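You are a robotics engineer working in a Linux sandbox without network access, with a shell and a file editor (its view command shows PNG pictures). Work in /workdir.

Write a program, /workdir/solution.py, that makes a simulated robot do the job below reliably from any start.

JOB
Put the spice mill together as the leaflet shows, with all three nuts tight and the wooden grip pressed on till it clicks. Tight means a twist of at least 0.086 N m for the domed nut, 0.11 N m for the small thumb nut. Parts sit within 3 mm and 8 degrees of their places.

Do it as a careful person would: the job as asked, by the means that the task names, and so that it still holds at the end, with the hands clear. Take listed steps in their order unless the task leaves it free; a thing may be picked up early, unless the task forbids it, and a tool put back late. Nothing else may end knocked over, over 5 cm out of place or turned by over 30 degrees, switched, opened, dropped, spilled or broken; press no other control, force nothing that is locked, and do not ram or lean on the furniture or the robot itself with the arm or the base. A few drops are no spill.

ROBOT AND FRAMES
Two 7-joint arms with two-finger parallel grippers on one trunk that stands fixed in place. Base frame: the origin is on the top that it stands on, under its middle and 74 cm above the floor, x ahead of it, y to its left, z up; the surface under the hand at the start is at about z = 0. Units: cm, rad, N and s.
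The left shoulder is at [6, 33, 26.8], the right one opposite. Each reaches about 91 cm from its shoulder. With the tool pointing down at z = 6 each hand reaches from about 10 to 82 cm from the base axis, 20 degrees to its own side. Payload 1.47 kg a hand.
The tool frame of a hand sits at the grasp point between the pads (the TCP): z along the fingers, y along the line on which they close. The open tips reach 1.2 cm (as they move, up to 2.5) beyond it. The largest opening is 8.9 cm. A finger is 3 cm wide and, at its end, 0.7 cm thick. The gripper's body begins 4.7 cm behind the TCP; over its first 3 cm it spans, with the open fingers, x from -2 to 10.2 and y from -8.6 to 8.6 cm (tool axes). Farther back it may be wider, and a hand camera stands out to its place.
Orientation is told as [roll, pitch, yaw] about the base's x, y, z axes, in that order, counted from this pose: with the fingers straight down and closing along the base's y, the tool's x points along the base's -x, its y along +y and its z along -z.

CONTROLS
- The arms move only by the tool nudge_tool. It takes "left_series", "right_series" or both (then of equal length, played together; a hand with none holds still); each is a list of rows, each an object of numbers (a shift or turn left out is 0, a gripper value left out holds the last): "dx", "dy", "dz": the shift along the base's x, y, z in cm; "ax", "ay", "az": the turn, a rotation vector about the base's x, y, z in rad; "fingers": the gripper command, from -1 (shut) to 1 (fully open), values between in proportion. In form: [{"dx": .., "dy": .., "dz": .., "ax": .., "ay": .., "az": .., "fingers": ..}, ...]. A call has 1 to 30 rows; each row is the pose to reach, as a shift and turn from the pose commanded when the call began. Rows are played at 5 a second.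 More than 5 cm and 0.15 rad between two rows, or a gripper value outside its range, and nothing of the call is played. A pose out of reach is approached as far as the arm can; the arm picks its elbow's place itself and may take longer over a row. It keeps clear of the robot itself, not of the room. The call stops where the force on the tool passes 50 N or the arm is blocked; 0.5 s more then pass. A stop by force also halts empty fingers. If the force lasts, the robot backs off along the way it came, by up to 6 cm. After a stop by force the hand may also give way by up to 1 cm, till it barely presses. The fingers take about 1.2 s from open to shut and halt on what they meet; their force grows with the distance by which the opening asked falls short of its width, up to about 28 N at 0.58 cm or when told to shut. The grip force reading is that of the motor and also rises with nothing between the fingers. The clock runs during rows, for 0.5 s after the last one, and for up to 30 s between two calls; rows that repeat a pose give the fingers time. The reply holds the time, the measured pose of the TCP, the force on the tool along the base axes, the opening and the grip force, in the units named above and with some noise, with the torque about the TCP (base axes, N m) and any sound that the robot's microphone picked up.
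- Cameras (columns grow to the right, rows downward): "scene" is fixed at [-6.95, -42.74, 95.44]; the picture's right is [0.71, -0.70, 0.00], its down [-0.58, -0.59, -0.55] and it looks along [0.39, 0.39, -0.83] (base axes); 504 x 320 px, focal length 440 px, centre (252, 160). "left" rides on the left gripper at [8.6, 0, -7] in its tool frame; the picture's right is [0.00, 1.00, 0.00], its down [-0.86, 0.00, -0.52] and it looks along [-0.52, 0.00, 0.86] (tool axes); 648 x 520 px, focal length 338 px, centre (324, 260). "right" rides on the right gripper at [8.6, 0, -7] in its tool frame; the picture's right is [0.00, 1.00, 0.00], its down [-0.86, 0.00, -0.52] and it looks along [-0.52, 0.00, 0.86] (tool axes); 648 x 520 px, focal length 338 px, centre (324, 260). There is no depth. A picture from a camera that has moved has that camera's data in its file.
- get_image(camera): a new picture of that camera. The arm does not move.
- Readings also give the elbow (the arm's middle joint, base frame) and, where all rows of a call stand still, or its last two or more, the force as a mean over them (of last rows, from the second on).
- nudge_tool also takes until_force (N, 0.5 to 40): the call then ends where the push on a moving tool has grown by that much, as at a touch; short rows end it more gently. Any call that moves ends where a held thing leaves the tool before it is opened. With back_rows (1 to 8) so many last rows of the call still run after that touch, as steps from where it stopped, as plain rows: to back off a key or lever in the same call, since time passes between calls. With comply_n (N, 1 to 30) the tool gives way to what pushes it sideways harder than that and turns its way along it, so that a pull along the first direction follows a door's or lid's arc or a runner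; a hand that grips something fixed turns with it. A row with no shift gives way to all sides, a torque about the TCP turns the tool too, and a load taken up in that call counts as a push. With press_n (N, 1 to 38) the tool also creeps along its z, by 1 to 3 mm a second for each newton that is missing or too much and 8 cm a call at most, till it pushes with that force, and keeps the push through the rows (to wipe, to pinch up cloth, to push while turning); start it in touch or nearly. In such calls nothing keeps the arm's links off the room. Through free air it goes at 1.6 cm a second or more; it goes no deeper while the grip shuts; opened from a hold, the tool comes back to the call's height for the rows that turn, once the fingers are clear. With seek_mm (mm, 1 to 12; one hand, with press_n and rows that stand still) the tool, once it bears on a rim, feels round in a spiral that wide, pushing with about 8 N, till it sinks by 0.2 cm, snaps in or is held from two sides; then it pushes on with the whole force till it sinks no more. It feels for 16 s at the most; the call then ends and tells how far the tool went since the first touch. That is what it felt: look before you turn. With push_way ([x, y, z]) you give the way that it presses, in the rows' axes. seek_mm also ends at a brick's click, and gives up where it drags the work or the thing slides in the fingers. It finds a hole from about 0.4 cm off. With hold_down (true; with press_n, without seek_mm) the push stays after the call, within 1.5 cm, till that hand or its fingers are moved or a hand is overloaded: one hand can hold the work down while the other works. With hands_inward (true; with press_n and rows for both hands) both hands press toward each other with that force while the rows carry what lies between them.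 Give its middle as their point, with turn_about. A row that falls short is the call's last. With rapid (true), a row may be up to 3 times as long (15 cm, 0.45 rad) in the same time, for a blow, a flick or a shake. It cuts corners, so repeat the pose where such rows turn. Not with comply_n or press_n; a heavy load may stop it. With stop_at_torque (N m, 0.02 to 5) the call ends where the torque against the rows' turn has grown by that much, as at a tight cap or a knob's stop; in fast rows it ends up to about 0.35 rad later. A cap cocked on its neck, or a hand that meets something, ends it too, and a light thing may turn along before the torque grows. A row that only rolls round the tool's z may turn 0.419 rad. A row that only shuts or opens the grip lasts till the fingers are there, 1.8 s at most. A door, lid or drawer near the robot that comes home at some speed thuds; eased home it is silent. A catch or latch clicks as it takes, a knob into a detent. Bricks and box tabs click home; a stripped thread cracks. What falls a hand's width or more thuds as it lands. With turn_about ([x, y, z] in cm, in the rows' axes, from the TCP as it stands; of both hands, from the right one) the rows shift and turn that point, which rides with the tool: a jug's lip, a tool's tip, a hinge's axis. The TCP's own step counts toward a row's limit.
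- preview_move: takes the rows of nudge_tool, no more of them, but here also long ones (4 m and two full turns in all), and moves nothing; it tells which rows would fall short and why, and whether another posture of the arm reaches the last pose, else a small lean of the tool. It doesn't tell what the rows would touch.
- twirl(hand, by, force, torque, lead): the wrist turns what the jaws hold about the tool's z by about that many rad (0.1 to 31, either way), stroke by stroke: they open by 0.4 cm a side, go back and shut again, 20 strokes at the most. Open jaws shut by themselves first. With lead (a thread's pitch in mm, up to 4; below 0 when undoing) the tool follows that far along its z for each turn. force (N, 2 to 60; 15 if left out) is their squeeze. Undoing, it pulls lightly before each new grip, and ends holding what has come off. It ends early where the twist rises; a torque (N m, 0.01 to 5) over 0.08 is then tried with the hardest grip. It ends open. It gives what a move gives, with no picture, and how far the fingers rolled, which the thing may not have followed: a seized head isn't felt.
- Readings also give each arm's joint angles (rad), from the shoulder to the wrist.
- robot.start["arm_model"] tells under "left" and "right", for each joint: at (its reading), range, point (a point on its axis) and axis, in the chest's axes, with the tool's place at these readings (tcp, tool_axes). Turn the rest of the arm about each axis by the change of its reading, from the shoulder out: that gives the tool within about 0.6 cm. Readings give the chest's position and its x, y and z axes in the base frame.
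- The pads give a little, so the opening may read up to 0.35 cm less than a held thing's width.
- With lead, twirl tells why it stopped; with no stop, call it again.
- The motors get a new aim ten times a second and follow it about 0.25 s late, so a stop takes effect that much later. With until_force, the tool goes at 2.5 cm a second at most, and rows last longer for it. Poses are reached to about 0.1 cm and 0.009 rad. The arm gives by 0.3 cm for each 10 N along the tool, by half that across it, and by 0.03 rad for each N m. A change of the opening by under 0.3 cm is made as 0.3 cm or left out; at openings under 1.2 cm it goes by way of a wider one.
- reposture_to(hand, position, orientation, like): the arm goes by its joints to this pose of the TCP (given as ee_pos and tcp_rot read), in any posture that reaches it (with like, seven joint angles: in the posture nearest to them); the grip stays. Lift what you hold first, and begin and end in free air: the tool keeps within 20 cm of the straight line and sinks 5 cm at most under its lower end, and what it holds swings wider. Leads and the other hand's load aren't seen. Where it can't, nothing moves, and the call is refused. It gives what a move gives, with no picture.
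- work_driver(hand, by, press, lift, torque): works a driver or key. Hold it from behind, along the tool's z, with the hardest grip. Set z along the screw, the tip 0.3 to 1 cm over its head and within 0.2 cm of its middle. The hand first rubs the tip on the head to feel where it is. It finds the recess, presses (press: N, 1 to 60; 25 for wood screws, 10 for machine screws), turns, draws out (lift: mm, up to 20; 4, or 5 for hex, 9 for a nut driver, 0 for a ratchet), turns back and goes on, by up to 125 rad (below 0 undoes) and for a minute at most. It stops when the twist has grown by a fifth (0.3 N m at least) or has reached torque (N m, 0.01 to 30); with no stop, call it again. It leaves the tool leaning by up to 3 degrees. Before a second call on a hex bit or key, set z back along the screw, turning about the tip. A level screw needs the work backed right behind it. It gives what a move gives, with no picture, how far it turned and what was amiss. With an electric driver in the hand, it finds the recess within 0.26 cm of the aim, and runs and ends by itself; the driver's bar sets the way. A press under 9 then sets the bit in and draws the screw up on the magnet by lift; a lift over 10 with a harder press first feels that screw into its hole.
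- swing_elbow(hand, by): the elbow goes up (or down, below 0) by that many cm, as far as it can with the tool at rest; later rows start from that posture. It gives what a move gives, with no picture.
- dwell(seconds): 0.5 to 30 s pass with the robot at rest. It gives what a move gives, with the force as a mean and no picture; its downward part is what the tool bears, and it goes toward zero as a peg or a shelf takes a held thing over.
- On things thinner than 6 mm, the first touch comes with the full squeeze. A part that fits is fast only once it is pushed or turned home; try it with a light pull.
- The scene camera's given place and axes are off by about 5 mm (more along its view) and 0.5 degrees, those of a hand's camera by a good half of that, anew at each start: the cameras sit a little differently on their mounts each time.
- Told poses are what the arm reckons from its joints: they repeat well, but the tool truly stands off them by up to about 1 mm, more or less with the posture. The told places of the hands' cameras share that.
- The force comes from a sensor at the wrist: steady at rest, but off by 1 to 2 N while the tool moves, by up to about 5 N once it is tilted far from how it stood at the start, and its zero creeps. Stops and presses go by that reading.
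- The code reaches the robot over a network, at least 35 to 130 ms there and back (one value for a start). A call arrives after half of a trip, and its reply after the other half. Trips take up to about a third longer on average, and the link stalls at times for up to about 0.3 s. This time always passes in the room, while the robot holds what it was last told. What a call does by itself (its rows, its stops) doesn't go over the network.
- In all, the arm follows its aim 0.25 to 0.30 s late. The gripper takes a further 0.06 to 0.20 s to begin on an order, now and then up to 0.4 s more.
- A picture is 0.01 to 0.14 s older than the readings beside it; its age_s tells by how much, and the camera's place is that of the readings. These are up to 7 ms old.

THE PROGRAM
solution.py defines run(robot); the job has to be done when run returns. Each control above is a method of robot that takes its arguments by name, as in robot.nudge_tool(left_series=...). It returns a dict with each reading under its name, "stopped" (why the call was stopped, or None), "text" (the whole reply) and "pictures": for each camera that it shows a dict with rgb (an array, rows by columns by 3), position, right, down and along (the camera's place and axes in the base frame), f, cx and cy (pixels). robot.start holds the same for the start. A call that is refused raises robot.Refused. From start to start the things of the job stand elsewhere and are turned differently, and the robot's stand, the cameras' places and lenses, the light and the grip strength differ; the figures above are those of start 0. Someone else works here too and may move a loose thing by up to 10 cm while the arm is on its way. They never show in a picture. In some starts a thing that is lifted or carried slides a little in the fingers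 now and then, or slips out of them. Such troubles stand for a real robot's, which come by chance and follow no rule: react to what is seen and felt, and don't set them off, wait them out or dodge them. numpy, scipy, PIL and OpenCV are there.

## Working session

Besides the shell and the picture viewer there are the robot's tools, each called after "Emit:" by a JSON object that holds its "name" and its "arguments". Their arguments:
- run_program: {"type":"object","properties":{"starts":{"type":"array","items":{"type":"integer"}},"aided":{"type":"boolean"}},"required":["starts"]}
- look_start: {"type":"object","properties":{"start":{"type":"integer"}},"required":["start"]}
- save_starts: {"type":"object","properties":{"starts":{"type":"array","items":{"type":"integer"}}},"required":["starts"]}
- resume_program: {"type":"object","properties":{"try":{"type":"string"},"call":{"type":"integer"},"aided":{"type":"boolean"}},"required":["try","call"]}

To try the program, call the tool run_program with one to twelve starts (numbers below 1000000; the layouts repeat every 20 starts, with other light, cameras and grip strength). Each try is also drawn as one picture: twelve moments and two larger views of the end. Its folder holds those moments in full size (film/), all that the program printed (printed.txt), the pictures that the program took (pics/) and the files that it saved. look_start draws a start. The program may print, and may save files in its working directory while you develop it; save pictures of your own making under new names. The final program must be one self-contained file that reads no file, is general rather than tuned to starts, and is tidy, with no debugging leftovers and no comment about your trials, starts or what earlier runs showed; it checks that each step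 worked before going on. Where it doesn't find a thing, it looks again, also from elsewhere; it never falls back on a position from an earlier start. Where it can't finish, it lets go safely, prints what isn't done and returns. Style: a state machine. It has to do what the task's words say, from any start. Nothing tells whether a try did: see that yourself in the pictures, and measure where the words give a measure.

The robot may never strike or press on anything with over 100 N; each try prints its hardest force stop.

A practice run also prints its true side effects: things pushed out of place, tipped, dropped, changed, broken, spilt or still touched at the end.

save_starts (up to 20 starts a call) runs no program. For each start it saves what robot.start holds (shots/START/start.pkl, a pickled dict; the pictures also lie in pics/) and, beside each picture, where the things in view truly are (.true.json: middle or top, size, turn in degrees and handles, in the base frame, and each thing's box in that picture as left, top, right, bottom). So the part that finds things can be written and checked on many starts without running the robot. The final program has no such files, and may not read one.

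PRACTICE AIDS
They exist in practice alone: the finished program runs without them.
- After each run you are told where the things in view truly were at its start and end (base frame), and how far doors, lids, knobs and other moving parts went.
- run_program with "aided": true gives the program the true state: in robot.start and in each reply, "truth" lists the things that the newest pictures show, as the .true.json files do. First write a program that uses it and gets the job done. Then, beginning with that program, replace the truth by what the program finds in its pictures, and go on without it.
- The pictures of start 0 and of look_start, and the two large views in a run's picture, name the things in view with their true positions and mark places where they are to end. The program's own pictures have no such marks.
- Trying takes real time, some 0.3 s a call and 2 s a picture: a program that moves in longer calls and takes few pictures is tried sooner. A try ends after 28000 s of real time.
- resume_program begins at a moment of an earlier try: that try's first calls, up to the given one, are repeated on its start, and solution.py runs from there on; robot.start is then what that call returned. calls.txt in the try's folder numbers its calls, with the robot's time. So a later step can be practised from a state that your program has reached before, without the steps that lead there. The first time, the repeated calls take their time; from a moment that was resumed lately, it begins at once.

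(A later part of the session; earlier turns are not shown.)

```bash
cd /workdir; cat src/30_vision.py src/60_bench.py
```

```text
# ---------------------------------------------------------------- pictures and fits

class View:
    """One picture with its camera, and the robot's body and the known things that may be in the way."""

    def __init__(self, picture, side, mount, body, things):
        self.side, self.rgb, self.body, self.things = side, picture["rgb"], body, things
        self.told = np.array(picture["position"], float), np.array([picture[k] for k in ("right", "down", "along")], float).T
        self.f, self.centre = picture["f"], np.array([picture["cx"], picture["cy"]]) - 0.5
        self.tone = cv2.GaussianBlur(np.sqrt(self.rgb.astype(np.float32) + 6), (0, 0), 0.7)
        self.set_mount(mount)

    def set_mount(self, mount):
        eye, R = self.told
        self.mount, self.eye, self.R = mount, eye + R @ mount[:3], R @ turn(mount[3:])

    def project(self, P):
        Q = (P - self.eye) @ self.R
        return self.f * Q[..., :2] / np.maximum(Q[..., 2:], 0.01) + self.centre

    def rays(self, uv):
        flat = (uv - self.centre) / self.f
        return np.concatenate([flat, np.ones(flat.shape[:-1] + (1,))], -1) @ self.R.T

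    def sees(self, P, shape=None):
        seen = (np.abs(self.project(P) - self.centre) < self.centre - 4).all(1)
        seen[seen] = in_sight(P[seen], self.eye, self.body, self.things, shape)
        return seen

    def colours(self, P, shape=None):
        """Logarithms of red, green and blue at those of the points that are in sight."""
        P = P[self.sees(P, shape)]
        return np.log(sample(self.rgb, self.project(P)[None])[0] + 8.0) if len(P) else np.zeros((0, 3))

    @cached_property
    def edgels(self):
        """The picture's edge pixels: their rays, the directions of the edges on a level plane, their strengths."""
        gx, gy = (cv2.Sobel(self.tone, cv2.CV_32F, *d, scale=0.125) for d in ((1, 0), (0, 1)))
        v, u = np.nonzero(cv2.Canny((200 * gx).astype(np.int16), (200 * gy).astype(np.int16), 25, 25, L2gradient=True))
        gx, gy = gx[v, u], gy[v, u]
        across = 0.5 * np.arctan2(2 * (gx * gy).sum(1), (gx ** 2 - gy ** 2).sum(1))
        power = (gx ** 2 + gy ** 2).sum(1)
        return np.c_[u, v], np.c_[-np.sin(across), np.cos(across)], power / (power + 0.6)


def in_sight(P, eye, body, things, shape):
    """Which points, lying on the given shape, are hidden neither by the robot nor by other things."""
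    seen = np.ones(len(P), bool)
    for screen in [*body, *(thing for thing in things.values() if thing.shape is not shape)]:
        if seen.any():
            seen[seen] = ~screen.hides(P[seen], eye)
    return seen


def sample(image, uv):
    uv = uv.astype(np.float32)
    return cv2.remap(image, uv[..., 0], uv[..., 1], cv2.INTER_LINEAR, borderMode=cv2.BORDER_REPLICATE)


def edges_seen(thing, view):
    """The thing's edges that a picture shows, in its own frame, with their lengths as seen."""
    eye = thing.own(view.eye)
    P, along, out, length, contour = thing.shape.edges(eye)
    seen = np.sqrt(np.maximum(1 - (along * unit(P - eye)).sum(1) ** 2, 0))
    keep = (seen > 0.25) & view.sees(thing.at(P + 0.05 * out), thing.shape)
    return P[keep], along[keep], out[keep], (length * seen)[keep], contour[keep]


def outline(thing, view, edges=None):
    """The thing's edges in a picture: points, pixels, outward normals, lengths as seen, and which are contours."""
    P, along, out, length, contour = edges or edges_seen(thing, view)
    P, along, out = thing.at(P), along @ thing.R.T, out @ thing.R.T
    uv = view.project(P)
    normal = unit((view.project(P + 0.01 * along) - uv)[:, ::-1] * [1, -1])
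    normal *= np.where(((view.project(P + 0.01 * out) - uv) * normal).sum(1) < 0, -1, 1)[:, None]
    return P, uv, normal, length, contour


def matches(thing, view, edges, span):
    """For each edge: its point, pixels moved per cm, the distance to the picture's edge, and a weight."""
    P, uv, normal, length, contour = outline(thing, view, edges)
    if len(P) < 3:
        return np.zeros((0, 8))
    s = np.arange(-span - 1, span + 1.01, 0.5)
    profile = sample(view.tone, uv[:, None] + normal[:, None] * s[:, None])
    slope, s = np.linalg.norm(profile[:, 2:] - profile[:, :-2], axis=2), s[1:-1]
    peak = (slope[:, 1:-1] >= slope[:, :-2]) & (slope[:, 1:-1] > slope[:, 2:])
    merit = peak * np.sqrt(slope[:, 1:-1]) * np.exp(-0.5 * (s[1:-1] / (0.8 * span)) ** 2)
    i, k, found = np.arange(len(P)), merit.argmax(1) + 1, merit.max(1) > 0
    before, top, after = slope[i, k - 1], slope[i, k], slope[i, k + 1]
    offset = s[k] + 0.25 * (before - after) / np.minimum(before - 2 * top + after, -1e-6)
    weight = 4 * length * np.where(contour, 1, 0.6) * top ** 2 / (top ** 2 + 0.6)
    Q = (P - view.eye) @ view.R
    gain = (np.c_[normal, -(normal * Q[:, :2]).sum(1) / Q[:, 2]] * view.f / Q[:, 2:]) @ view.R.T
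    return np.c_[P, gain, offset, weight][found]


def solve(J, offset, weight, span, stiffness, pull):
    x = np.zeros(J.shape[1])
    for scale in (1.0, 0.6, 0.35, 0.35):
        w = weight / (1 + ((offset - J @ x) / (scale * max(span, 2))) ** 2) ** 2
        x = np.linalg.solve(stiffness + (J.T * w) @ J, (J.T * w) @ offset - stiffness @ pull)
    return x


# Ties hold a fit to where it began: one over the variances of its shift and its turn.
FREE = np.diag([0.5, 0.5, 0.5, 1, 1, 1]) ** 2
LEVEL = np.diag([0.5, 0.5, 300, 3000, 3000, 1]) ** 2
STANDING = np.diag([1, 1, 30, 50, 50, 300]) ** 2
SHIFT_ONLY = np.diag([1, 1, 300, 3000, 3000, 3000]) ** 2

# How far a fitted part may shift and turn at its foot, against the box.
LOOSE_SPINDLE, HELD_SPINDLE = (0.04, 0.04, 0.03, 0.02, 0.02, 0.003), (0.04, 0.04, 0.03, 0.004, 0.004, 0.003)
SWINGING = (0.06, 0.06, 0.1, 0.05, 0.05, 0.3)

# How a camera's mount shifts its line of sight at the fingertips, where the line is well known.
AT_TIPS = np.array([[1, 0, 0, 0, 12, -1.4], [0, 1, -0.115, -12.2, 0, 0]])
UNKNOWN_MOUNT = np.diag([3, 3, 3, 200, 200, 200]) ** 2 + 300 ** 2 * AT_TIPS.T @ AT_TIPS
KNOWN_MOUNT = np.diag([30, 30, 30, 400, 400, 400]) ** 2 + 300 ** 2 * AT_TIPS.T @ AT_TIPS


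def fingertips(views, near):
    """The pixel between the ends of the black, nearly shut fingers, in pictures by one camera."""
    u, v = near.astype(int) - (50, 35)
    light = np.median([view.tone[v:v + 80, u:u + 100].mean(2) for view in views], 0)
    black, bright = np.percentile(light, [5, 70])
    dark = np.clip(2 - 3 * (light - black) / (bright - black), 0, 1)
    top = np.clip((dark.sum(1) > 15).argmax(), 4, 55)
    rows, columns = dark[top - 4:top + 6].sum(1), dark[top + 5:top + 25].sum(0)
    return np.array([u + columns @ np.arange(100) / columns.sum(), v + top + 5.5 - rows.sum() / rows[-1]])


def grip_tie(closing, axis, free_spin, free_pivot):
    """A held part may slide between the pads, and perhaps spin or pivot on them, but stays square to them."""
    frame = np.array([closing, np.cross(closing, axis), axis])
    shifts, turns = [40, 2, 2], [10 if free_pivot else 1500, 1500, 10 if free_spin else 1500]
    return block_diag(*(frame.T @ np.diag(tie) ** 2 @ frame for tie in (shifts, turns)))


def jointed(base, parts, plays):
    """One tie for a level base and for parts that have some play on it."""
    rows = np.zeros((len(parts), 6, len(parts) + 1, 6))
    for k, (part, play) in enumerate(zip(parts, plays)):
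        for column, thing, sign in ((0, base, -1), (k + 1, part, 1)):
            rows[k, :, column] = np.eye(6)
            rows[k, :3, column, 3:] = np.cross(np.eye(3), part.t - thing.middle).T
            rows[k, :, column] *= sign / np.array(play)[:, None]
    rows = rows.reshape(-1, 6 * len(parts) + 6)
    return rows.T @ rows + block_diag(LEVEL, np.zeros((len(rows), len(rows))))


def adjust(things, ties, views, spans, mount_tie=None):
    """Moves things onto their edges in the pictures. With a tie for the cameras' mounts, these give way too."""
    sides = sorted({view.side for view in views}) if mount_tie is not None else []
    stiffness, first = block_diag(*ties, *[mount_tie] * len(sides)), things
    drift = np.zeros((len(sides), 6))
    for k, span in enumerate(spans):
        if k % 3 == 0:
            pairs = [(i, view, edges_seen(thing, view)) for i, thing in enumerate(things) for view in views]
        rows = []
        for i, view, edges in pairs:
            M = matches(things[i], view, edges, span)
            P, gain, J = M[:, :3], M[:, 3:6], np.zeros((len(M), len(things) + len(sides), 6))
            J[:, i] = np.c_[gain, np.cross(P - things[i].middle, gain)]
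            if sides:
                J[:, len(things) + sides.index(view.side)] = -np.c_[gain @ view.R, np.cross(P - view.eye, gain) @ view.R]
            rows.append(np.c_[J.reshape(len(M), len(stiffness)), M[:, 6:]])
        A = np.vstack(rows)
        pull = [np.r_[a.middle - b.middle, turn_vector(a.R @ b.R.T)] for a, b in zip(things, first)]
        x = solve(A[:, :-2], A[:, -2], A[:, -1], span, stiffness, np.concatenate([*pull, *drift])).reshape(-1, 6)
        things = [thing.moved(step[:3], turn(step[3:])) for thing, step in zip(things, x)]
        drift += x[len(things):]
        for view in views if sides else []:
            view.set_mount(view.mount + x[len(things) + sides.index(view.side)])
    return things


def refine(thing, views, spans=(5, 3, 2, 1.5), tie=FREE):
    return adjust([thing], [tie], views, spans)[0]


# ---------------------------------------------------------------- what stands where

TABLE = np.array([(-4, -66), (68, 66)])


class Ground:
    """The height of whatever stands within some radius of each place."""
    CORNER, SIZE = np.array([-15, -85]), np.array([100, 170])

    def __init__(self, things):
        self.points, self.maps = np.vstack([np.zeros((1, 3)), *(thing.skin for thing in things)]), {}

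    def cells(self, P, cell):
        return tuple((np.clip(P[:, :2] - self.CORNER, 0, self.SIZE) / cell + 0.5).astype(int).T)

    def height(self, P, radius):
        cell = max(0.1, radius / 5)
        if radius not in self.maps:
            grid = np.zeros((self.SIZE / cell).astype(int) + 2, np.float32)
            np.maximum.at(grid, self.cells(self.points, cell), self.points[:, 2].astype(np.float32))
            span = 2 * round(radius / cell) + 1
            self.maps[radius] = cv2.dilate(grid, cv2.getStructuringElement(cv2.MORPH_ELLIPSE, (span, span)))
        return self.maps[radius][self.cells(P, cell)]

    def gap(self, P, radius):
        return (P[:, 2] - self.height(P, radius)).min()

    def stand(self, thing, flip=0.0):
        """The thing stood on its foot, or with a flip on its head, at the place where it is."""
        R = about_z(heading(thing.R @ about_y(flip))) @ about_y(flip)
        level = resting(thing.shape, R, 0).moved([*thing.middle[:2], 0])
        return level.moved(np.median(self.height(level.dots(100), 0.2)) * UP)


@lru_cache(2)
def ground_of(*things):
    return Ground(things)


class Bench:
    def __init__(self):
        self.things, self.boards, self.fitted, self.woods, self.mistaken = {}, [], [], {}, []
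        self.leniency = 1.0

    @property
    def box(self):
        return self.things["box"]

    @property
    def middle(self):
        return np.mean([board.t for board in self.boards], 0)

    def ground(self, without=None):
        return ground_of(*self.boards, *(thing for name, thing in self.things.items() if name != without))

    def move_box(self, box):
        for name in self.fitted:
            self.things[name] = self.things[name].within(self.box.R, self.box.t).placed(box.R, box.t)
        self.things["box"] = box

    def find_fixtures(self, views):
        """Finds the box, the boards, the leaflet and the napkin, and with them how the cameras are mounted."""
        self.woods = {side: wood_colour([view for view in views if view.side == side]) for side in ("left", "right")}
        relief = Relief(views, *TABLE, 0.4)
        (box,), = relief.peaks(poses_of("box"), 1, 1)
        boards = [board for board, in relief.peaks(poses_of("board"), 40, 1, [box]) if shade(board, views, self.woods)[2] < -0.2]
        boards = boards[:1] + [board for board in boards if distance(board.t, boards[0].t) > 22][:1]
        if len(boards) < 2:
            return False
        box, *self.boards = adjust([box, *boards], [LEVEL] * 3, views, (8, 6, 4, 3, 2, 1.5), UNKNOWN_MOUNT)
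        leaflets = [refine(leaflet, views, tie=LEVEL) for leaflet, in relief.peaks(poses_of("leaflet"), 8, 1, [box, *self.boards])]
        self.things["box"] = self.front_forward(box, views)
        self.things["leaflet"] = max(leaflets, key=lambda leaflet: support(leaflet, views)[0] - 2 * shade(leaflet, views, self.woods)[2])
        self.find_fittings(views)
        self.find_napkin(views)
        return support(box, views)[0] > 0.4

    def front_forward(self, box, views):
        """The box with the side that bears the yellow label as its front."""
        def label(box):
            P = box.at([(-6.05, y, z) for y in np.linspace(-2, 2, 9) for z in (5.7, 6.0, 6.3)])
            facing = [view for view in views if unit(view.eye - P[0]) @ box.R[:, 0] < -0.17]
            seen = [tint(view.colours(P, box.shape), self.woods[view.side]) for view in facing]
            seen = [np.percentile(tints[:, 0] + tints[:, 2], 70) for tints in seen if len(tints) > 15]
            return np.median(seen) if seen else -0.6

        return max(box, box.moved(R=about_z(np.pi)), key=label)

    def find_fittings(self, views):
        def choices(board, fittings):
            for R in (board.R, board.R @ about_z(np.pi)):
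                things = {name: Thing(SHAPES[name], R, board.t + R @ place) for name, place in fittings.items()}
                yield sum(support(thing, views)[1] for thing in things.values()), things

        ways = [[max(choices(*pair), key=lambda choice: choice[0]) for pair in zip(boards, FITTINGS)]
                for boards in (self.boards, self.boards[::-1])]
        for _, things in max(ways, key=lambda way: way[0][0] + way[1][0]):
            self.things.update(things)

    def find_napkin(self, views):
        x, y = np.meshgrid(*(np.arange(*ends) for ends in TABLE.T), indexing="ij")
        P, votes = np.c_[x.ravel(), y.ravel(), np.ones(x.size)], np.zeros(x.size)
        for view in views:
            tints = tint(view.colours(P), self.woods[view.side])
            votes[view.sees(P)] += np.where(tints[:, 2] > 0.4, 1, -0.5)
        _, labels, stats, _ = cv2.connectedComponentsWithStats((votes > 0).reshape(x.shape).astype(np.uint8))
        for k in np.flatnonzero(stats[1:, cv2.CC_STAT_AREA] > 30) + 1:
            middle, size, angle = cv2.minAreaRect(P[labels.ravel() == k, :2].astype(np.float32))
            block = Block(both(size[0] / 2 + 1), both(size[1] / 2 + 1), (0, 7.5))
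            self.things[f"napkin {k}"] = Thing(Shape([block], gap=5), about_z(np.radians(angle)), [*middle, 0])

    def off_colour(self, kind, thing, views):
        lo, hi = np.array(LOOKS[kind][1:]).T
        colour = shade(thing, views, self.woods)
        return (((colour - np.clip(colour, lo, hi)) / (0.4, 0.15, 0.15)) ** 2).sum() / self.leniency

    def merit(self, kind, thing, views, ground):
        """About 1 for a part that is really there: by its edges, its colour and how it rests."""
        P = thing.dots(300)
        gaps = P[:, 2] - ground.height(P, 0.2)
        unsteady = max(gaps.min() - 0.3, 0) + (0 if kind in KEPT_ON else 2 * np.mean(gaps < -0.35))
        return support(thing, views)[1] / LOOKS[kind][0] - min(self.off_colour(kind, thing, views), 2) - unsteady

    def candidates(self, kind, relief, count, each):
        """Where a part of this kind may be, with its merit, the best first."""
        ground, found, keeper = self.ground(), [], self.things.get(KEPT_ON.get(kind))
        if keeper:
            thing = refine(Thing(SHAPES[kind], keeper.R, keeper.t), relief.views, (3, 2, 1.5), STANDING)
            merit = self.merit(kind, thing, relief.views, ground)
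            if merit > 0.45:
                return [(merit, thing)]
        taken = [thing for name, thing in self.things.items() if name not in ("rails", "peg")]
        taken += [thing for thing in self.mistaken if thing.shape is SHAPES[kind]]
        places = relief.peaks(poses_of(kind), count, each, taken)
        if self.fitted and relief.covers(self.box.t):
            top = Relief(relief.views, self.box.t[:2] - 10, self.box.t[:2] + 10, 0.2)
            places += top.peaks(poses_of(kind, (BOX_TOP, BOX_TOP + 0.7)), 3, each)
        for poses in places:
            views = best_views(poses[0], relief.views)
            if views and self.off_colour(kind, poses[0], views) < 2:
                things = [refine(pose, views, (4, 3, 2)) for pose in poses] + [refine(ground.stand(poses[0]), views, tie=LEVEL)]
                found += [(self.merit(kind, thing, views, ground), thing) for thing in things]
        return sorted(found, key=lambda pair: -pair[0])

    def find_parts(self, relief):
        """Enters the parts that are not yet known and that the pictures show."""
        for kind, names in NAMES.items():
            missing = [name for name in names if name not in self.things]
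            found = self.candidates(kind, relief, int(4 + 60 / LOOKS[kind][0]), 4) if missing else []
            for name in missing:
                if found and found[0][0] > 0.25:
                    self.things[name] = found[0][1]
                    found = [pair for pair in found if distance(pair[1].middle, self.things[name].middle) > 1.8]

    def find_parts_anew(self, relief):
        loose = {name: self.things.pop(name) for name in KIND if name in self.things and name not in self.fitted}
        self.find_parts(relief)
        self.things.update({name: thing for name, thing in loose.items() if name not in self.things})

    def measure_all(self, views):
        """Measures the box, the boards and the cameras' mounts once more, now along with the parts that are well seen."""
        parts = [self.things[name] for name in KIND if name in self.things and support(self.things[name], views)[0] > 0.5]
        fixtures = [self.box, *self.boards]
        fitted = adjust(fixtures + parts, [LEVEL] * 3 + [FREE] * len(parts), views, (4, 3, 2, 2, 1.5, 1.5) * 3, UNKNOWN_MOUNT)
        self.things["box"], *self.boards = fitted[:3]
        self.find_fittings(views)

    def locate(self, name, views):
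        """Measures a part in close pictures of the place where it is thought to be, or forgets it."""
        kind, guess = KIND[name], self.things.pop(name)
        ground, reach = self.ground(), guess.shape.radius + 4

        def merit(thing):
            return self.merit(kind, thing, views, ground)

        def levelled(thing):
            stood = ground.stand(thing, np.pi * (thing.R[2, 2] < 0))
            return best_of([refine(stood, views, (span, 3, 2, 1.5), LEVEL) for span in (3, 5, 8)], views)

        found = self.candidates(kind, Relief(views, guess.middle[:2] - reach, guess.middle[:2] + reach, 0.15), 3, 5)
        thing = max([refine(guess, views), levelled(guess), *(thing for _, thing in found)], key=merit)
        for angle in (0.3, 0.12):
            turns = [*leanings((0, 1), (angle, 4)), turn(np.pi * thing.R[:, 0])]
            thing = max((refine(thing.moved(R=R), views) for R in turns), key=merit)
        if kind in SAME_WAY_UP and thing.R[2, 2] < 0:
            thing = thing.moved(R=turn(np.pi * thing.R[:, 0]))
        level = levelled(thing)
        if merit(level) > merit(thing) - 0.08 * abs(merit(thing)) - 0.1 * (angle_between(level.R, thing.R) < 0.07):
            thing = level
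        if merit(thing) < 0.3 or support(thing, views)[0] < 0.38:
            self.mistaken.append(guess)
            return False
        if kind == "drawer":
            thing = max(thing, thing.moved(1.8 * thing.R[:, 0], turn(np.pi * thing.R[:, 2])), key=lambda way: self.knob(way, views))
        if kind in ROUND:
            thing = Thing(thing.shape, about_z(np.arctan2(thing.R[1, 2], thing.R[0, 2])) @ about_y(tilt(thing.R)), thing.t)
        self.things[name] = keyed(kind, thing, views) if kind in KEYS else thing
        return True

    def knob(self, drawer, views):
        """How well the pictures show a knob where the drawer has it in this pose."""
        self.things["drawer"] = drawer
        return support(Thing(KNOB, drawer.R, drawer.t), views)[1]

    def confirm(self, name, view, earlier):
        """Whether a part is still where it was measured; the new picture then goes into the measure."""
        thing = self.things[name]
        tie = STANDING if tilt(thing.R) > 0.01 else SHIFT_ONLY
        seen = best_of([refine(thing, [view], (span, 4, 3, 2, 1.5), tie) for span in (4, 8, 12)], [view])
        if distance(seen.t, thing.t) > 0.5 or support(seen, [view])[0] < 0.4:
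            return False
        self.things[name] = refine(seen, [view, *earlier], (4, 3, 2, 1.5), tie)
        return True

    def measure_mill(self, views, things=(), ties=()):
        """Measures the box with the spindle and the crank, which have some play on it, along with other things."""
        self.move_box(refine(self.box, views, (5, 3, 2), LEVEL))
        parts, plays = {}, []
        if "spindle" in self.fitted:
            parts["spindle"] = self.leaning_spindle(views)
            plays.append(HELD_SPINDLE if "hopper" in self.fitted else LOOSE_SPINDLE)
        if "crank" in self.fitted:
            parts["crank"] = self.swung(self.things["crank"], views)
            plays.append(SWINGING)
        tie = jointed(self.box, list(parts.values()), plays)
        box, *rest = adjust([self.box, *parts.values(), *things], [tie, *ties], views, (3, 2, 2, 1.5, 1.5, 1.5), KNOWN_MOUNT)
        self.move_box(box)
        self.things.update(zip(parts, rest))
        return rest[len(parts):]

    def in_play(self, part, views, play):
        return refine(part, views, (3, 2, 1.5), jointed(self.box, [part], [play])[6:, 6:])

    def leaning_spindle(self, views):
        """The spindle stands on the box's axis, unless the pictures clearly show it leaning in its bore."""
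        upright = Thing(SHAPES["spindle"], about_z(heading(self.things["spindle"].R)), self.box.t + SPINDLE_FOOT * UP)
        if "hopper" in self.fitted:
            return upright
        straight, *leaning = (self.in_play(Thing(upright.shape, R @ upright.R, upright.t), views, LOOSE_SPINDLE)
                              for R in leanings((0, 1), (0.035, 6)))
        best = best_of(leaning, views)
        return best if support(best, views)[0] > support(straight, views)[0] + 0.15 else upright

    def swung(self, crank, views):
        """The crank as it has swung round the spindle and drooped."""
        def best_among(swings):
            ways = [Thing(crank.shape, about_z(heading(crank.R) + swing) @ about_y(droop), self.box.t + CRANK_FOOT * UP)
                    for swing, droop in product(swings, (0, 0.04, 0.08, 0.12))]
            ways.sort(key=lambda way: -support(way, views)[1])
            return best_of([self.in_play(way, views, SWINGING) for way in ways[:8]], views)

        near = best_among(np.arange(-4, 5) * 0.04)
        far = near if support(near, views)[0] > 0.5 else best_among(circle(120))
        return far if support(far, views)[0] > 0.55 else near

    def follow_box(self, views):
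        """Measures the box anew and tells how far it has moved."""
        old = self.things.pop("box")
        box = best_of([refine(old.moved(R=about_z(a)), views, (8, 5, 3, 2, 1.5), LEVEL) for a in (0, *both(0.12))], views)
        if support(box, views)[0] < 0.45:
            places = Relief(views, old.t[:2] - 25, old.t[:2] + 25, 0.4).peaks(poses_of("box"), 3, 2)
            box = best_of([box, *(refine(pose, views, (8, 5, 3, 2, 1.5), LEVEL) for poses in places for pose in poses)], views)
            if box.R[:, 0] @ old.R[:, 0] < 0:
                box = box.moved(R=about_z(np.pi))
        self.things["box"] = old
        self.move_box(box)
        return distance(box.t, old.t) + 9 * angle_between(box.R, old.R)
```

```bash
cd /workdir; cat src/10_shapes.py src/20_parts.py; cat dev/t_collect.py dev/lib.py src/debug.py
```

```text
from collections import Counter
from contextlib import suppress
from dataclasses import dataclass
from enum import Enum, auto
from functools import cached_property, lru_cache
from itertools import product

import cv2
import numpy as np
from scipy.linalg import block_diag

UP = np.array([0.0, 0.0, 1.0])


# ---------------------------------------------------------------- geometry (cm, rad)

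def unit(v):
    v = np.asarray(v, float)
    return v / np.maximum(np.linalg.norm(v, axis=-1, keepdims=True), 1e-12)


def turn(vector):
    return cv2.Rodrigues(np.asarray(vector, float))[0]


def turn_vector(R):
    return cv2.Rodrigues(np.asarray(R, float))[0].ravel()


def about_y(angle):
    return turn([0, angle, 0])


def about_z(angle):
    return turn([0, 0, angle])


def wrap(angle, period=2 * np.pi):
    return (angle + period / 2) % period - period / 2


def heading(R):
    return np.arctan2(R[1, 0], R[0, 0])


def tilt(R):
    return np.arccos(np.clip(R[2, 2], -1, 1))


def swing(a, b):
    """The shortest rotation that takes direction a to direction b."""
    axis = np.cross(a, b)
    return turn(unit(axis) * np.arctan2(np.linalg.norm(axis), np.dot(a, b)))


def angle_between(A, B):
    return np.linalg.norm(turn_vector(A @ B.T))


def distance(a, b):
    return np.linalg.norm(np.subtract(a, b))


def circle(count):
    return np.arange(count) * 2 * np.pi / count


def middles(lo, hi, gap):
    count = max(1, int(np.ceil((hi - lo) / gap)))
    return lo + (hi - lo) * (np.arange(count) + 0.5) / count, (hi - lo) / count


def crossing(P, ray, lo, hi):
    """Where rays enter and leave a block."""
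    a, b = (lo - P) / (ray + 1e-9), (hi - P) / (ray + 1e-9)
    a, b = np.minimum(a, b), np.maximum(a, b)
    return np.maximum(np.maximum(a[..., 0], a[..., 1]), a[..., 2]), np.minimum(np.minimum(b[..., 0], b[..., 1]), b[..., 2])


# ---------------------------------------------------------------- shapes
# A line element is a row: point (3), direction (3), the normals on its two sides (3 + 3), length.

class Solid:
    def __init__(self, at=(0, 0, 0), R=np.eye(3)):
        self.at, self.R = np.array(at, float), R

    def inside(self, P):
        return self.holds((P - self.at) @ self.R)

    def lines(self, gap):
        E = self.own_lines(gap)
        E[:, :12] = (E[:, :12].reshape(-1, 3) @ self.R.T).reshape(-1, 12)
        E[:, :3] += self.at
        return E

    def skin(self, gap):
        return self.own_skin(gap) @ self.R.T + self.at


class Turned(Solid):
    """A solid of revolution about z, given by its anticlockwise (r, z) outline."""
    CELL = 0.02

    def __init__(self, outline, **pose):
        super().__init__(**pose)
        self.outline = np.array(outline, float)
        self.corner = np.array([0, self.outline[:, 1].min() - 2 * self.CELL])
        cells = (self.outline - self.corner) / self.CELL
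        self.section = np.zeros(cells.max(0).astype(int)[::-1] + 4, np.uint8)
        cv2.fillPoly(self.section, [np.round(cells * 16).astype(np.int32)], 1, shift=4)

    def holds(self, P):
        rows, columns = self.section.shape
        r = np.minimum(np.hypot(P[..., 0], P[..., 1]) / self.CELL + 0.5, columns - 1)
        z = np.clip((P[..., 2] - self.corner[1]) / self.CELL + 0.5, 0, rows - 1)
        return self.section[z.astype(int), r.astype(int)] > 0

    def own_lines(self, gap):
        def swept(rz, a):
            return np.c_[rz[0] * np.cos(a), rz[0] * np.sin(a), np.full(len(a), rz[1])]

        sides = np.roll(self.outline, -1, 0) - self.outline
        normals = unit(sides[:, ::-1] * [1, -1])
        rows = []
        for i, (point, side) in enumerate(zip(self.outline, sides)):
            if point[0] > 0:
                a = circle(max(12, int(2 * np.pi * point[0] / gap)))
                rows.append(np.c_[swept(point, a), swept((1, 0), a + np.pi / 2), swept(normals[i - 1], a),
                                  swept(normals[i], a), np.full(len(a), a[1] * point[0])])
            if normals[i, 0] > 0.05:
                a = circle(40)
                places, length = middles(0, np.linalg.norm(side), gap)
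                rows += [np.c_[swept(point + unit(side) * s, a), swept(unit(side), a), swept(normals[i], a - a[1] / 2),
                               swept(normals[i], a + a[1] / 2), np.full(len(a), length)] for s in places]
        return np.vstack(rows)

    def own_skin(self, gap):
        rings = []
        for a, b in zip(self.outline, np.roll(self.outline, -1, 0)):
            for r, z in np.linspace(a, b, int(np.linalg.norm(b - a) / gap) + 1, endpoint=False):
                angle = circle(int(2 * np.pi * r / gap) + 1)
                rings.append(np.c_[r * np.cos(angle), r * np.sin(angle), np.full(len(angle), z)])
        return np.vstack(rings)


class Block(Solid):
    def __init__(self, xs, ys, zs, **pose):
        super().__init__(**pose)
        self.lo, self.hi = np.sort(np.array([xs, ys, zs], float)).T

    def holds(self, P):
        between = (P > self.lo) & (P < self.hi)
        return between[..., 0] & between[..., 1] & between[..., 2]

    def own_lines(self, gap):
        rows = []
        for i, j, k in ((0, 1, 2), (1, 2, 0), (2, 0, 1)):
            places, length = middles(self.lo[k], self.hi[k], gap)
            for a, sign_a in ((self.lo[i], -1), (self.hi[i], 1)):
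                for b, sign_b in ((self.lo[j], -1), (self.hi[j], 1)):
                    E = np.zeros((len(places), 13))
                    E[:, [i, j, 3 + k, 6 + i, 9 + j, 12]] = a, b, 1, sign_a, sign_b, length
                    E[:, k] = places
                    rows.append(E)
        return np.vstack(rows)

    def own_skin(self, gap):
        axes = [np.linspace(a, b, int(np.ceil((b - a) / gap)) + 1) for a, b in zip(self.lo, self.hi)]
        P = np.stack(np.meshgrid(*axes), -1).reshape(-1, 3)
        return P[~self.holds(P)]


class Shape:
    """A union of solids less some cuts, with the edges that a camera can see of it."""

    def __init__(self, solids, cuts=(), gap=0.25, rounding=0.0):
        self.solids, self.cuts, self.rounding = solids, cuts, rounding
        self.skin = np.vstack([s.skin(0.25) for s in solids])
        self.lo, self.hi = self.skin.min(0), self.skin.max(0)
        self.middle = (self.lo + self.hi) / 2
        self.radius = np.linalg.norm(self.skin - self.middle, axis=1).max()
        self.steps = np.cumsum(np.linspace(0.05, min(0.12 * self.radius, 0.8), 24))
        E = np.vstack([s.lines(gap) for s in (*solids, *cuts)])
        P, A, B = E[:, :3], E[:, 6:9], E[:, 9:12]
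        bend = (A * B).sum(1, keepdims=True)
        sharp = bend[:, 0] < 0.72
        signs = np.array([[-1, -1], [-1, 1], [1, -1], [1, 1]])
        across = np.stack([A - bend * B, B - bend * A], 1) / np.maximum(1 - bend ** 2, 0.4)[:, None]
        filled = self.inside(P[:, None] + 0.05 * signs @ across)
        hollow = sharp & (filled.sum(1) == 3)
        flip = np.where(hollow[:, None], signs[filled.argmin(1)], -signs[filled.argmax(1)])
        A[sharp] *= flip[sharp, :1]
        B[sharp] *= flip[sharp, 1:]
        out = unit(A + B)
        real = np.where(sharp, filled.sum(1) % 2 == 1, self.inside(P - 0.06 * out) & ~self.inside(P + 0.06 * out))
        self.E, self.out, self.sharp, self.hollow = E[real], out[real], sharp[real], hollow[real]
        self.levels = (P * A).sum(1)[real], (P * B).sum(1)[real]

    def inside(self, P):
        hit = np.zeros(P.shape[:-1], bool)
        for solid in self.solids:
            hit |= solid.inside(P)
        for cut in self.cuts:
            hit &= ~cut.inside(P)
        return hit

    def edges(self, eye):
        """Point, direction, outward direction and length of each edge in sight, and whether it is a contour."""
        a, b = self.E[:, 6:9] @ eye > self.levels[0], self.E[:, 9:12] @ eye > self.levels[1]
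        k = np.flatnonzero(np.where(self.hollow, a & b, np.where(self.sharp, a | b, a != b)))
        P = self.E[k, :3] + 0.04 * self.out[k]
        k = k[~self.inside(P[:, None] + unit(eye - P)[:, None] * self.steps[:, None]).any(1)]
        E, out, contour = self.E[k], self.out[k], (a != b)[k]
        side = unit(np.cross(E[:, 3:6], eye - E[:, :3]))
        bulge = np.where(contour[:, None], side * np.sign((side * out).sum(1, keepdims=True)), out)
        inset = bulge - (E[:, 6:9] + E[:, 9:12]) / (1 + (E[:, 6:9] * E[:, 9:12]).sum(1, keepdims=True))
        return E[:, :3] + self.rounding * inset * (self.sharp & ~self.hollow)[k, None], E[:, 3:6], out, E[:, 12], contour


def tube(inner, outer, bottom, top, **pose):
    return Turned([(inner, bottom), (outer, bottom), (outer, top), (inner, top)], **pose)


def both(half):
    return -half, half


class Thing:
    def __init__(self, shape, R, t):
        self.shape, self.R, self.t = shape, R, np.array(t, float)

    @property
    def middle(self):
        return self.at(self.shape.middle)

    @property
    def skin(self):
        return self.at(self.shape.skin)

    def dots(self, count):
        return self.at(self.shape.skin[::len(self.shape.skin) // count + 1])

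    def at(self, P):
        return np.asarray(P) @ self.R.T + self.t

    def own(self, P):
        return (P - self.t) @ self.R

    def moved(self, shift=(0, 0, 0), R=np.eye(3)):
        """The thing turned about its middle and shifted."""
        return Thing(self.shape, R @ self.R, self.middle + shift - R @ self.R @ self.shape.middle)

    def placed(self, R, t):
        """The thing, so far given in a frame that stands at R and t, in the base frame."""
        return Thing(self.shape, R @ self.R, R @ self.t + t)

    def within(self, R, t):
        return Thing(self.shape, R.T @ self.R, (self.t - t) @ R)

    def hides(self, P, eye):
        Q = self.own(P)
        ray = unit(self.own(eye) - Q)
        enter, leave = crossing(Q, ray, self.shape.lo, self.shape.hi)
        near = np.maximum(enter, 0.15) < np.minimum(leave, distance(eye, P[0]))
        if near.any():
            reach = np.linspace(np.maximum(enter[near], 0.15), leave[near], 22, axis=1)[:, 1:-1]
            near[near] = self.shape.inside(Q[near, None] + ray[near, None] * reach[..., None]).any(1)
        return near


# ---------------------------------------------------------------- the things of the job
# Each has its origin under its middle; the box's x points to its back.

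BOARD_TOP, BOX_TOP, STUD_Y, PIN_X = 0.8, 7.2, 6.8, 8.55
SPINDLE_FOOT, CRANK_FOOT, SPINDLE_TOP = 4.9, 16, 18.2

SHAPES = {
    "box": Shape(
        [Block(both(6), both(8.2), (1.2, BOX_TOP)), Block(both(6.5), both(8.8), (0, 1.2)), tube(2.55, 3.2, BOX_TOP, 7.9)]
        + [Turned([(0, BOX_TOP), (0.9, BOX_TOP), (0.9, 8), (0.3, 8), (0.3, 9.5), (0, 9.5)], at=(0, y, 0)) for y in both(STUD_Y)],
        [Block(both(3.3), both(0.45), (BOX_TOP, 7.9)), Block((-6, 4), both(3), (1.2, 4.6)), tube(0, 0.65, 4.9, BOX_TOP)], gap=0.4),
    "drawer": Shape(
        [Block((-3.7, 5.5), both(2.8), (0, 3.2)),
         Turned([(0, 3.7), (0.35, 3.7), (0.35, 4.4), (0.8, 4.8), (0.8, 5.5), (0, 5.5)], at=(0, 0, 1.6), R=about_y(-np.pi / 2))],
        [Block((-3.25, 5.05), both(2.35), (0.45, 3.2))], gap=0.35, rounding=0.2),
    "spindle": Shape([tube(0, 0.6, 0, 11.25), Block(both(0.4), both(0.4), (11.25, 12.15)), tube(0, 0.3, 12.15, 13.3)]),
    "cone": Shape([Turned([(0.62, 0), (1.55, 0), (1.55, 0.8), (1.03, 2), (0.62, 2)])]),
    "ring": Shape([tube(1.8, 2.4, 0, 2)] + [Block((s * 2.3, s * 3.1), both(0.28), (0, 0.65)) for s in both(1)], rounding=0.08),
    "hopper": Shape(
        [Turned([(2.52, 0), (2.9, 0), (2.9, 1.1), (3.9, 5), (3.55, 5), (2.52, 1.1)]), tube(0.69, 1.08, 3.2, 4)]
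        + [Block(both(1.11), (s * 2.7, s * 7.9), (0, 0.4)) for s in both(1)]
        + [Block(both(0.25), (s * 0.9, s * 3.3), (3.5, 4)) for s in both(1)],
        [tube(0, 0.38, 0, 0.4, at=(0, y, 0)) for y in both(STUD_Y)], gap=0.35, rounding=0.12),
    "thumb nut": Shape([Turned([(0.3, 0), (0.6, 0), (0.6, 1.04), (1.08, 1.04), (1.08, 2), (0.3, 2)])], rounding=0.04),
    "cover": Shape([Turned([(0.69, 0), (3.45, 0), (3.45, 0.5), (3.9, 0.5), (3.9, 0.8), (1.18, 1.4), (1.18, 2.6), (0.69, 2.6)])], gap=0.35),
    "collar": Shape([tube(0.7, 1.3, 0, 1)], rounding=0.1),
    "crank": Shape(
        [Block(both(1.1), both(1.1), (0, 1)), Block((1.1, 9.5), both(0.8), (0, 0.52)), tube(0, 0.25, 0.52, 2.4, at=(PIN_X, 0, 0))],
        [Block(both(0.45), both(0.45), (0, 1))], rounding=0.1),
    "washer": Shape([tube(0.39, 1.15, 0, 0.3)], rounding=0.06),
    "domed nut": Shape([Turned([(0.3, 0), (1.28, 0), (1.28, 1.05), (1.15, 1.05), (1.05, 1.5), (0.75, 1.95), (0.3, 2.2),
                                (0, 2.2), (0, 1.2), (0.3, 1.2)])], rounding=0.08),
    "grip": Shape([Turned([(0.27, 0), (0.8, 0), (1.28, 1.18), (1.28, 2.6), (0.98, 3.2), (0.39, 3.5), (0, 3.5), (0, 2), (0.27, 2)])]),
    "board": Shape([Block(both(14), both(11), (0, BOARD_TOP))], gap=0.6, rounding=0.05),
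    "holder": Shape([tube(0.7, 1.54, 0, 3)]),
    "rails": Shape([Block(both(1.9), (s * 3.17, s * 3.83), (0, 0.85)) for s in both(1)]),
    "peg": Shape([tube(0, 0.8, -1, 0), tube(0, 0.28, 0, 0.7)]),
    "leaflet": Shape([Block((0, 0.3), both(21), (0, 32), R=about_y(0.6))], gap=1.0),
}

# What stands on each of the two boards, and the parts that are kept on it.
FITTINGS = [{"holder": (9, -7.2, BOARD_TOP)}, {"rails": (10, 2.5, BOARD_TOP), "peg": (-10, 7.5, 1.8)}]
KEPT_ON = {"spindle": "holder", "washer": "peg"}

# The small features that show how a nearly round part is turned, with the angle after which they repeat.
KEYS = {
    "spindle": (Shape([Block(both(0.4), both(0.4), (11.25, 12.15))], gap=0.12), np.pi / 2),
    "ring": (Shape([Block((s * 2.4, s * 3.1), both(0.28), (0, 0.65)) for s in both(1)], gap=0.12), np.pi),
}
KNOB = Shape(SHAPES["drawer"].solids[1:], gap=0.15)
ROUND = ("cone", "thumb nut", "cover", "collar", "washer", "domed nut", "grip")
SAME_WAY_UP = ("collar", "washer")

# From the largest part to the least: the length of edge that it shows, then its lightness, redness and yellowness.
LOOKS = {
    "hopper": (38, (-1.7, -0.7), (0.35, 1.05), (-0.3, -0.1)),
    "drawer": (21, (-0.95, 0.1), (-0.15, 0.2), (-0.05, 0.35)),
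    "cover": (13, (-0.5, 0.4), (-0.3, -0.1), (-0.38, -0.17)),
    "crank": (15, (-1.3, -0.3), (-0.4, 0), (-0.36, -0.15)),
    "spindle": (4.5, (-0.8, 0.4), (-0.4, -0.15), (-0.35, -0.1)),
    "washer": (3.5, (-0.5, 0.8), (-0.4, -0.1), (-0.4, -0.1)),
    "ring": (9, (-0.7, 0), (-0.4, -0.12), (-0.33, -0.1)),
    "cone": (5, (-0.8, 0.2), (-0.4, -0.12), (-0.36, -0.15)),
    "collar": (6, (-1.85, -0.5), (-0.3, 0.05), (-0.33, 0.03)),
    "domed nut": (5.5, (-1.1, -0.1), (-0.15, 0.2), (0.1, 0.8)),
    "thumb nut": (3.5, (-1.3, 0.5), (-0.25, 0.3), (-0.25, 0.8)),
    "grip": (2.5, (-0.45, 0.3), (-0.15, 0.1), (-0.05, 0.2)),
}
NAMES = {kind: ["left thumb nut", "right thumb nut"] if kind == "thumb nut" else [kind] for kind in LOOKS}
KIND = {name: kind for kind, names in NAMES.items() for name in names}


"""replays tries with the source that made them and keeps what each measure began with"""
from lib import *
out=[]
for folder in sys.argv[2:]:
    snaps=sorted(int(f.split('_')[-1][:-4]) for f in glob.glob(f'/workdir/runs/{folder}/snap_*.pkl'))
    for k,nxt in zip(snaps,snaps[1:]+[10**6]):
        job=job_at(folder,k); r=job.rig.robot; old=job.measure; mem={}
        def measure(views,job=job,old=old,mem=mem,r=r):
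            load=job.hand.load
            if mem.get('load') is not load: mem.update(load=load,anchor=pack(load.thing),first=True)
            e=dict(folder=folder,n=r.n,count=len(views),snap=snapshot(job),step=job.step.name,side=job.hand.side,anchor=mem['anchor'],width=load.width,first=mem['first'],truth=r.truth,stage=job.stage)
            mem['first']=False
            try: old(views); e['old']=pack(job.part); e['oldbox']=pack(job.bench.box)
            finally: out.append(e)
        job.measure=measure
        def stop(): raise EOFError
        job.finish=lambda:None
        job.done=stop
        try: job.run(State.NEXT_PART)
        except EOFError as e: pass
    print(folder,len(out),flush=True)
pickle.dump(out,open(sys.argv[1],'wb'))
import sys,time,pickle,json,glob; sys.path.insert(0,'/workdir/dev')
import build
exec(compile(build.source(),'/workdir/dev/sol.py','exec')); open('/workdir/dev/sol.py','w').write(build.source())
from data import survey as survey_data
from mont import mont
np.set_printoptions(precision=2,suppress=True,linewidth=200)
cv2.setNumThreads(1)
TRUE={'spice mill box':'box','spice drawer':'drawer','mill spindle':'spindle','cone burr':'cone','ring burr':'ring','red hopper':'hopper','hopper cover':'cover','spacer collar':'collar','iron crank':'crank','crank washer':'washer','small thumb nut':'thumb nut','domed nut':'domed nut','wooden crank grip':'grip','spice mill leaflet':'leaflet','burr board':'board','crank board':'board'}
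def overlay(view,things,size=360,margin=1.25,dots=True,focus=None):
    if not isinstance(things,list): things=[things]
    uv=view.project(focus if isinstance(focus,np.ndarray) else (focus or things[0]).skin)
    c=(uv.min(0)+uv.max(0))/2; s=size/((uv.max(0)-uv.min(0)).max()*margin)
    M=np.array([[-s,0,size/2+s*c[0]],[0,-s,size/2+s*c[1]]])
    im=cv2.warpAffine(view.rgb,M,(size,size),flags=cv2.INTER_CUBIC)[:,:,::-1].copy()
    if dots:
        for th in things:
            P,uv,n,l,co=outline(th,view)
            for p,e in zip(uv@M[:,:2].T+M[:,2],co):
                cv2.circle(im,tuple(np.round(p*16).astype(int)),14,(0,255,0) if e else (255,0,255),-1,cv2.LINE_AA,4)
    return im
def loadpic(f):
    p=json.load(open(f[:-4]+'.json')); p['rgb']=cv2.imread(f)[:,:,::-1].copy(); return p
S0=pickle.load(open('/workdir/shots/0/start.pkl','rb'))
CH={s:Chain(S0,s) for s in('left','right')}
def screens(l,side):
    out=[]
    for s in CH:
        R=from_angles(l[s+'_tcp_rot']); p=np.array(l[s+'_ee_pos']); w=l[s+'_grip_width']
        fb=finger_blocks(w); pb=palm_blocks(w); lb=CH[s].link_blocks(np.array(l[s+'_joint angles']))
        if s==side: out+=[Blocks(fb+pb[-4:],R,p,0.05),Blocks(lb[:2])]
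        else: out+=[Blocks(fb+pb,R,p),Blocks(lb)]
    return out
def err(tr,kind,th):
    t=min((t for t in tr if TRUE.get(t['name'])==kind),key=lambda t:np.linalg.norm(np.array(t['centre'][:2])-th.middle[:2]))
    return np.linalg.norm(np.array(t['centre'])-th.middle),t['tilt']
def tape(folder):
    out=[]
    with open(f'/workdir/runs/{folder}/tape.pkl','rb') as f:
        while True:
            try: out.append(pickle.load(f))
            except EOFError: return out
_dbg=open('/workdir/src/debug.py').read(); exec(_dbg[:_dbg.index('class Recorder')].replace('TRUE = ','_T = ')); exec(_dbg[_dbg.index('def compare'):_dbg.index('def instrument')])
class Replay:
    """plays a try's replies back"""
    class Refused(Exception): pass
    def __init__(s,folder,n):
        s.folder=folder; s.T={e[0]:e for e in tape(folder)}; s.n=n; s.start=S0; s.truth=[]
        fs=sorted(glob.glob(f'/workdir/runs/{folder}/pics/*.png'),key=lambda f:int(f.split('/')[-1].split('_')[0])); s.files=dict(zip([k for k in s.T if s.T[k][1]=='get_image'][::-1],fs[::-1]))
    def reply(s,n):
        r=dict(s.T[n][3])
        if s.T[n][1]=='get_image':
            side=s.T[n][2]['camera']; f=s.files[n]; assert side in f
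            r['pictures']={side:{**r['pictures'][side],'rgb':cv2.imread(f)[:,:,::-1].copy()}}; s.truth=r.get('truth') or s.truth
        return r
    def __getattr__(s,ctl):
        def call(**a):
            s.n+=1
            if s.n not in s.T or s.T[s.n][1]!=ctl: raise EOFError(f'diverged at {s.n}')
            if 'refused' in s.T[s.n][3]: raise s.Refused(s.T[s.n][3]['refused'])
            return s.reply(s.n)
        return call
def job_at(folder,n):
    k=max(k for k in (int(f.split('_')[-1][:-4]) for f in glob.glob(f'/workdir/runs/{folder}/snap_*.pkl')) if k<=n)
    job=Job(Replay(folder,k)); restore(job,pickle.load(open(f'/workdir/runs/{folder}/snap_{k}.pkl','rb'))); return job
def view_at(job,n):
    r=job.rig.robot; k=n
    while r.T[k][1]=='get_image' or 'refused' in r.T[k][3]: k-=1
    job.rig.reply=r.T[k][3]
    for h in job.rig.hands: h.read()
    r.n=n-1; return (job.left if r.T[n][2]['camera']=='left' else job.right).picture()
def pics_in(job,a,b): return [n for n in range(a,b+1) if job.rig.robot.T[n][1]=='get_image']
# ================================================================ development harness
import os, pickle, time, traceback

cv2.setNumThreads(1)
RESUME = None
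STOP_AFTER = None
TRUE = {'spice mill box': 'box', 'spice drawer': 'drawer', 'mill spindle': 'spindle', 'cone burr': 'cone', 'ring burr': 'ring',
        'red hopper': 'hopper', 'hopper cover': 'cover', 'spacer collar': 'collar', 'iron crank': 'crank', 'crank washer': 'washer',
        'small thumb nut': 'thumb nut', 'domed nut': 'domed nut', 'wooden crank grip': 'grip'}
SHAPE_NAME = {id(shape): name for name, shape in SHAPES.items()}


def pack(t):
    return SHAPE_NAME.get(id(t.shape)) or t.shape.solids[0].hi, t.R, t.t


def unpack(p):
    shape = SHAPES[p[0]] if isinstance(p[0], str) else Shape([Block(both(p[0][0]), both(p[0][1]), (0, p[0][2]))], gap=5)
    return Thing(shape, p[1], p[2])


def snapshot(job):
    b = job.bench
    return dict(things={n: pack(t) for n, t in b.things.items()}, boards=[pack(t) for t in b.boards], fitted=list(b.fitted),
                woods=b.woods, mistaken=[pack(t) for t in b.mistaken], mounts=[h.mount for h in job.rig.hands],
                reply={k: v for k, v in job.rig.reply.items() if k != 'pictures'})


def restore(job, s):
    b = job.bench
    b.things.clear()
    b.things.update({n: unpack(p) for n, p in s['things'].items()})
    b.boards, b.fitted, b.woods, b.mistaken = [unpack(p) for p in s['boards']], list(s['fitted']), s['woods'], [unpack(p) for p in s['mistaken']]
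    job.rig.reply = s['reply']
    for h, m in zip(job.rig.hands, s['mounts']):
        h.mount = m
        h.read()


class Recorder:
    def __init__(self, robot, n=0, start=None):
        self.robot, self.n, self.Refused, self.truth, self.clock = robot, n, robot.Refused, [], 0
        self.start = {**(start or {}), **robot.start}
        self.tape, self.log = open('tape.pkl', 'wb'), open('log.txt', 'w')
        self.keep('start', {}, self.start)

    def say(self, text):
        self.log.write(text + '\n')
        self.log.flush()

    def keep(self, control, arguments, reply):
        r = {k: v for k, v in reply.items() if k != 'pictures'}
        r['pictures'] = {s: {k: v for k, v in p.items() if k != 'rgb'} for s, p in reply.get('pictures', {}).items()}
        pickle.dump((self.n, control, arguments, r), self.tape)
        self.tape.flush()
        if control == 'get_image' and reply.get('truth'):
            self.truth = reply['truth']
        self.clock = reply.get('clock', self.clock)

    def __getattr__(self, control):
        def call(**a):
            self.n += 1
            try:
                r = getattr(self.robot, control)(**a)
            except self.robot.Refused as e:
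                self.keep(control, a, {'refused': str(e)})
                self.say(f'    {self.n} {control} REFUSED {e}')
                raise
            self.keep(control, a, r)
            if control == 'get_image':
                self.say(f"    {self.n} pic {a['camera']}")
            else:
                s = a.get('hand') or ('left' if 'left_series' in a else 'right')
                rows = a.get(s + '_series', [])
                o = ' '.join(f'{k}={v:.2g}' for k, v in a.items() if isinstance(v, (int, float)))
                f = lambda k, n=2: ','.join(f'{x:.{n}f}' for x in r[f'{s}_{k}'])
                self.say(f"    {self.n} {s[0]} {len(rows) or control} {o} p {f('ee_pos')} r {f('tcp_rot')} w {r[s + '_grip_width']:.2f} F {f('ft_force', 1)} Tz {r[s + '_ft_torque'][2]:.3f}"
                         + (f" STOP {r['stopped'][:60]}" if r['stopped'] else '') + (f" HEARD {r['heard']}" if r.get('heard') else ''))
            return r
        return call


def compare(job, truth, name):
    thing = job.things.get(name)
    found = [t for t in truth if TRUE.get(t['name']) == KIND.get(name, name)]
    if thing is None:
        return f'{name}: unknown'
    text = f"{name} at {np.round(thing.middle, 2)} tilt {np.degrees(tilt(thing.R)):.0f} yaw {np.degrees(heading(thing.R)):.0f}"
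    if found:
        t = min(found, key=lambda t: distance(t['centre'], thing.middle))
        text += f" | err {np.round(thing.middle - t['centre'], 2)} tilt {t['tilt']} yaw {t['yaw'] + 90:.0f}"
    return text


def instrument(job, rec):
    def wrapped(f, name):
        def g():
            if name == 'NEXT_PART':
                pickle.dump(snapshot(job), open(f'snap_{rec.n}.pkl', 'wb'))
                if STOP_AFTER in job.bench.fitted:
                    return State.FINISH
            t0, result = time.process_time(), 'TROUBLE'
            rec.say(f"[{rec.n} {rec.clock:.0f}s] {name} {job.step.name if job.step else ''}")
            try:
                result = f()
                return result
            except Trouble as e:
                result = f'TROUBLE {e}'
                raise
            finally:
                text = f"  => {getattr(result, 'name', result)} cpu {time.process_time() - t0:.1f}"
                if name == 'CHOOSE' and job.plan:
                    p = job.plan
                    text += f" {p.hand.side} seat {p.to_seat} cost {p.cost:.1f} x {p.pinch.band.x} lean {p.pinch.lean:.2f} aside {p.pinch.aside} depth {p.pinch.depth} open {p.opening:.1f} drop {p.goal.drop:.2f}"
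                elif name == 'SURVEY':
                    text += ''.join('\n     ' + compare(job, rec.truth, n) for n in ('box', *KIND))
                elif name != 'NEXT_PART':
                    text += ' ' + compare(job, rec.truth, job.step.name if job.step else 'box')
                rec.say(text)
        return g
    for state in State:
        if state is not State.FINISH:
            setattr(job, state.name.lower(), wrapped(getattr(job, state.name.lower()), state.name))


def run(robot):
    if RESUME:
        folder, n = RESUME
        rec = Recorder(robot, n, pickle.load(open('/workdir/shots/0/start.pkl', 'rb')))
    else:
        rec = Recorder(robot)
    job = Job(rec)
    instrument(job, rec)
    try:
        if RESUME:
            restore(job, pickle.load(open(f'/workdir/runs/{folder}/snap_{n}.pkl', 'rb')))
        job.run(State.NEXT_PART if RESUME else State.SURVEY)
    except Exception:
        rec.say(traceback.format_exc())
        print(traceback.format_exc()[-600:])
```

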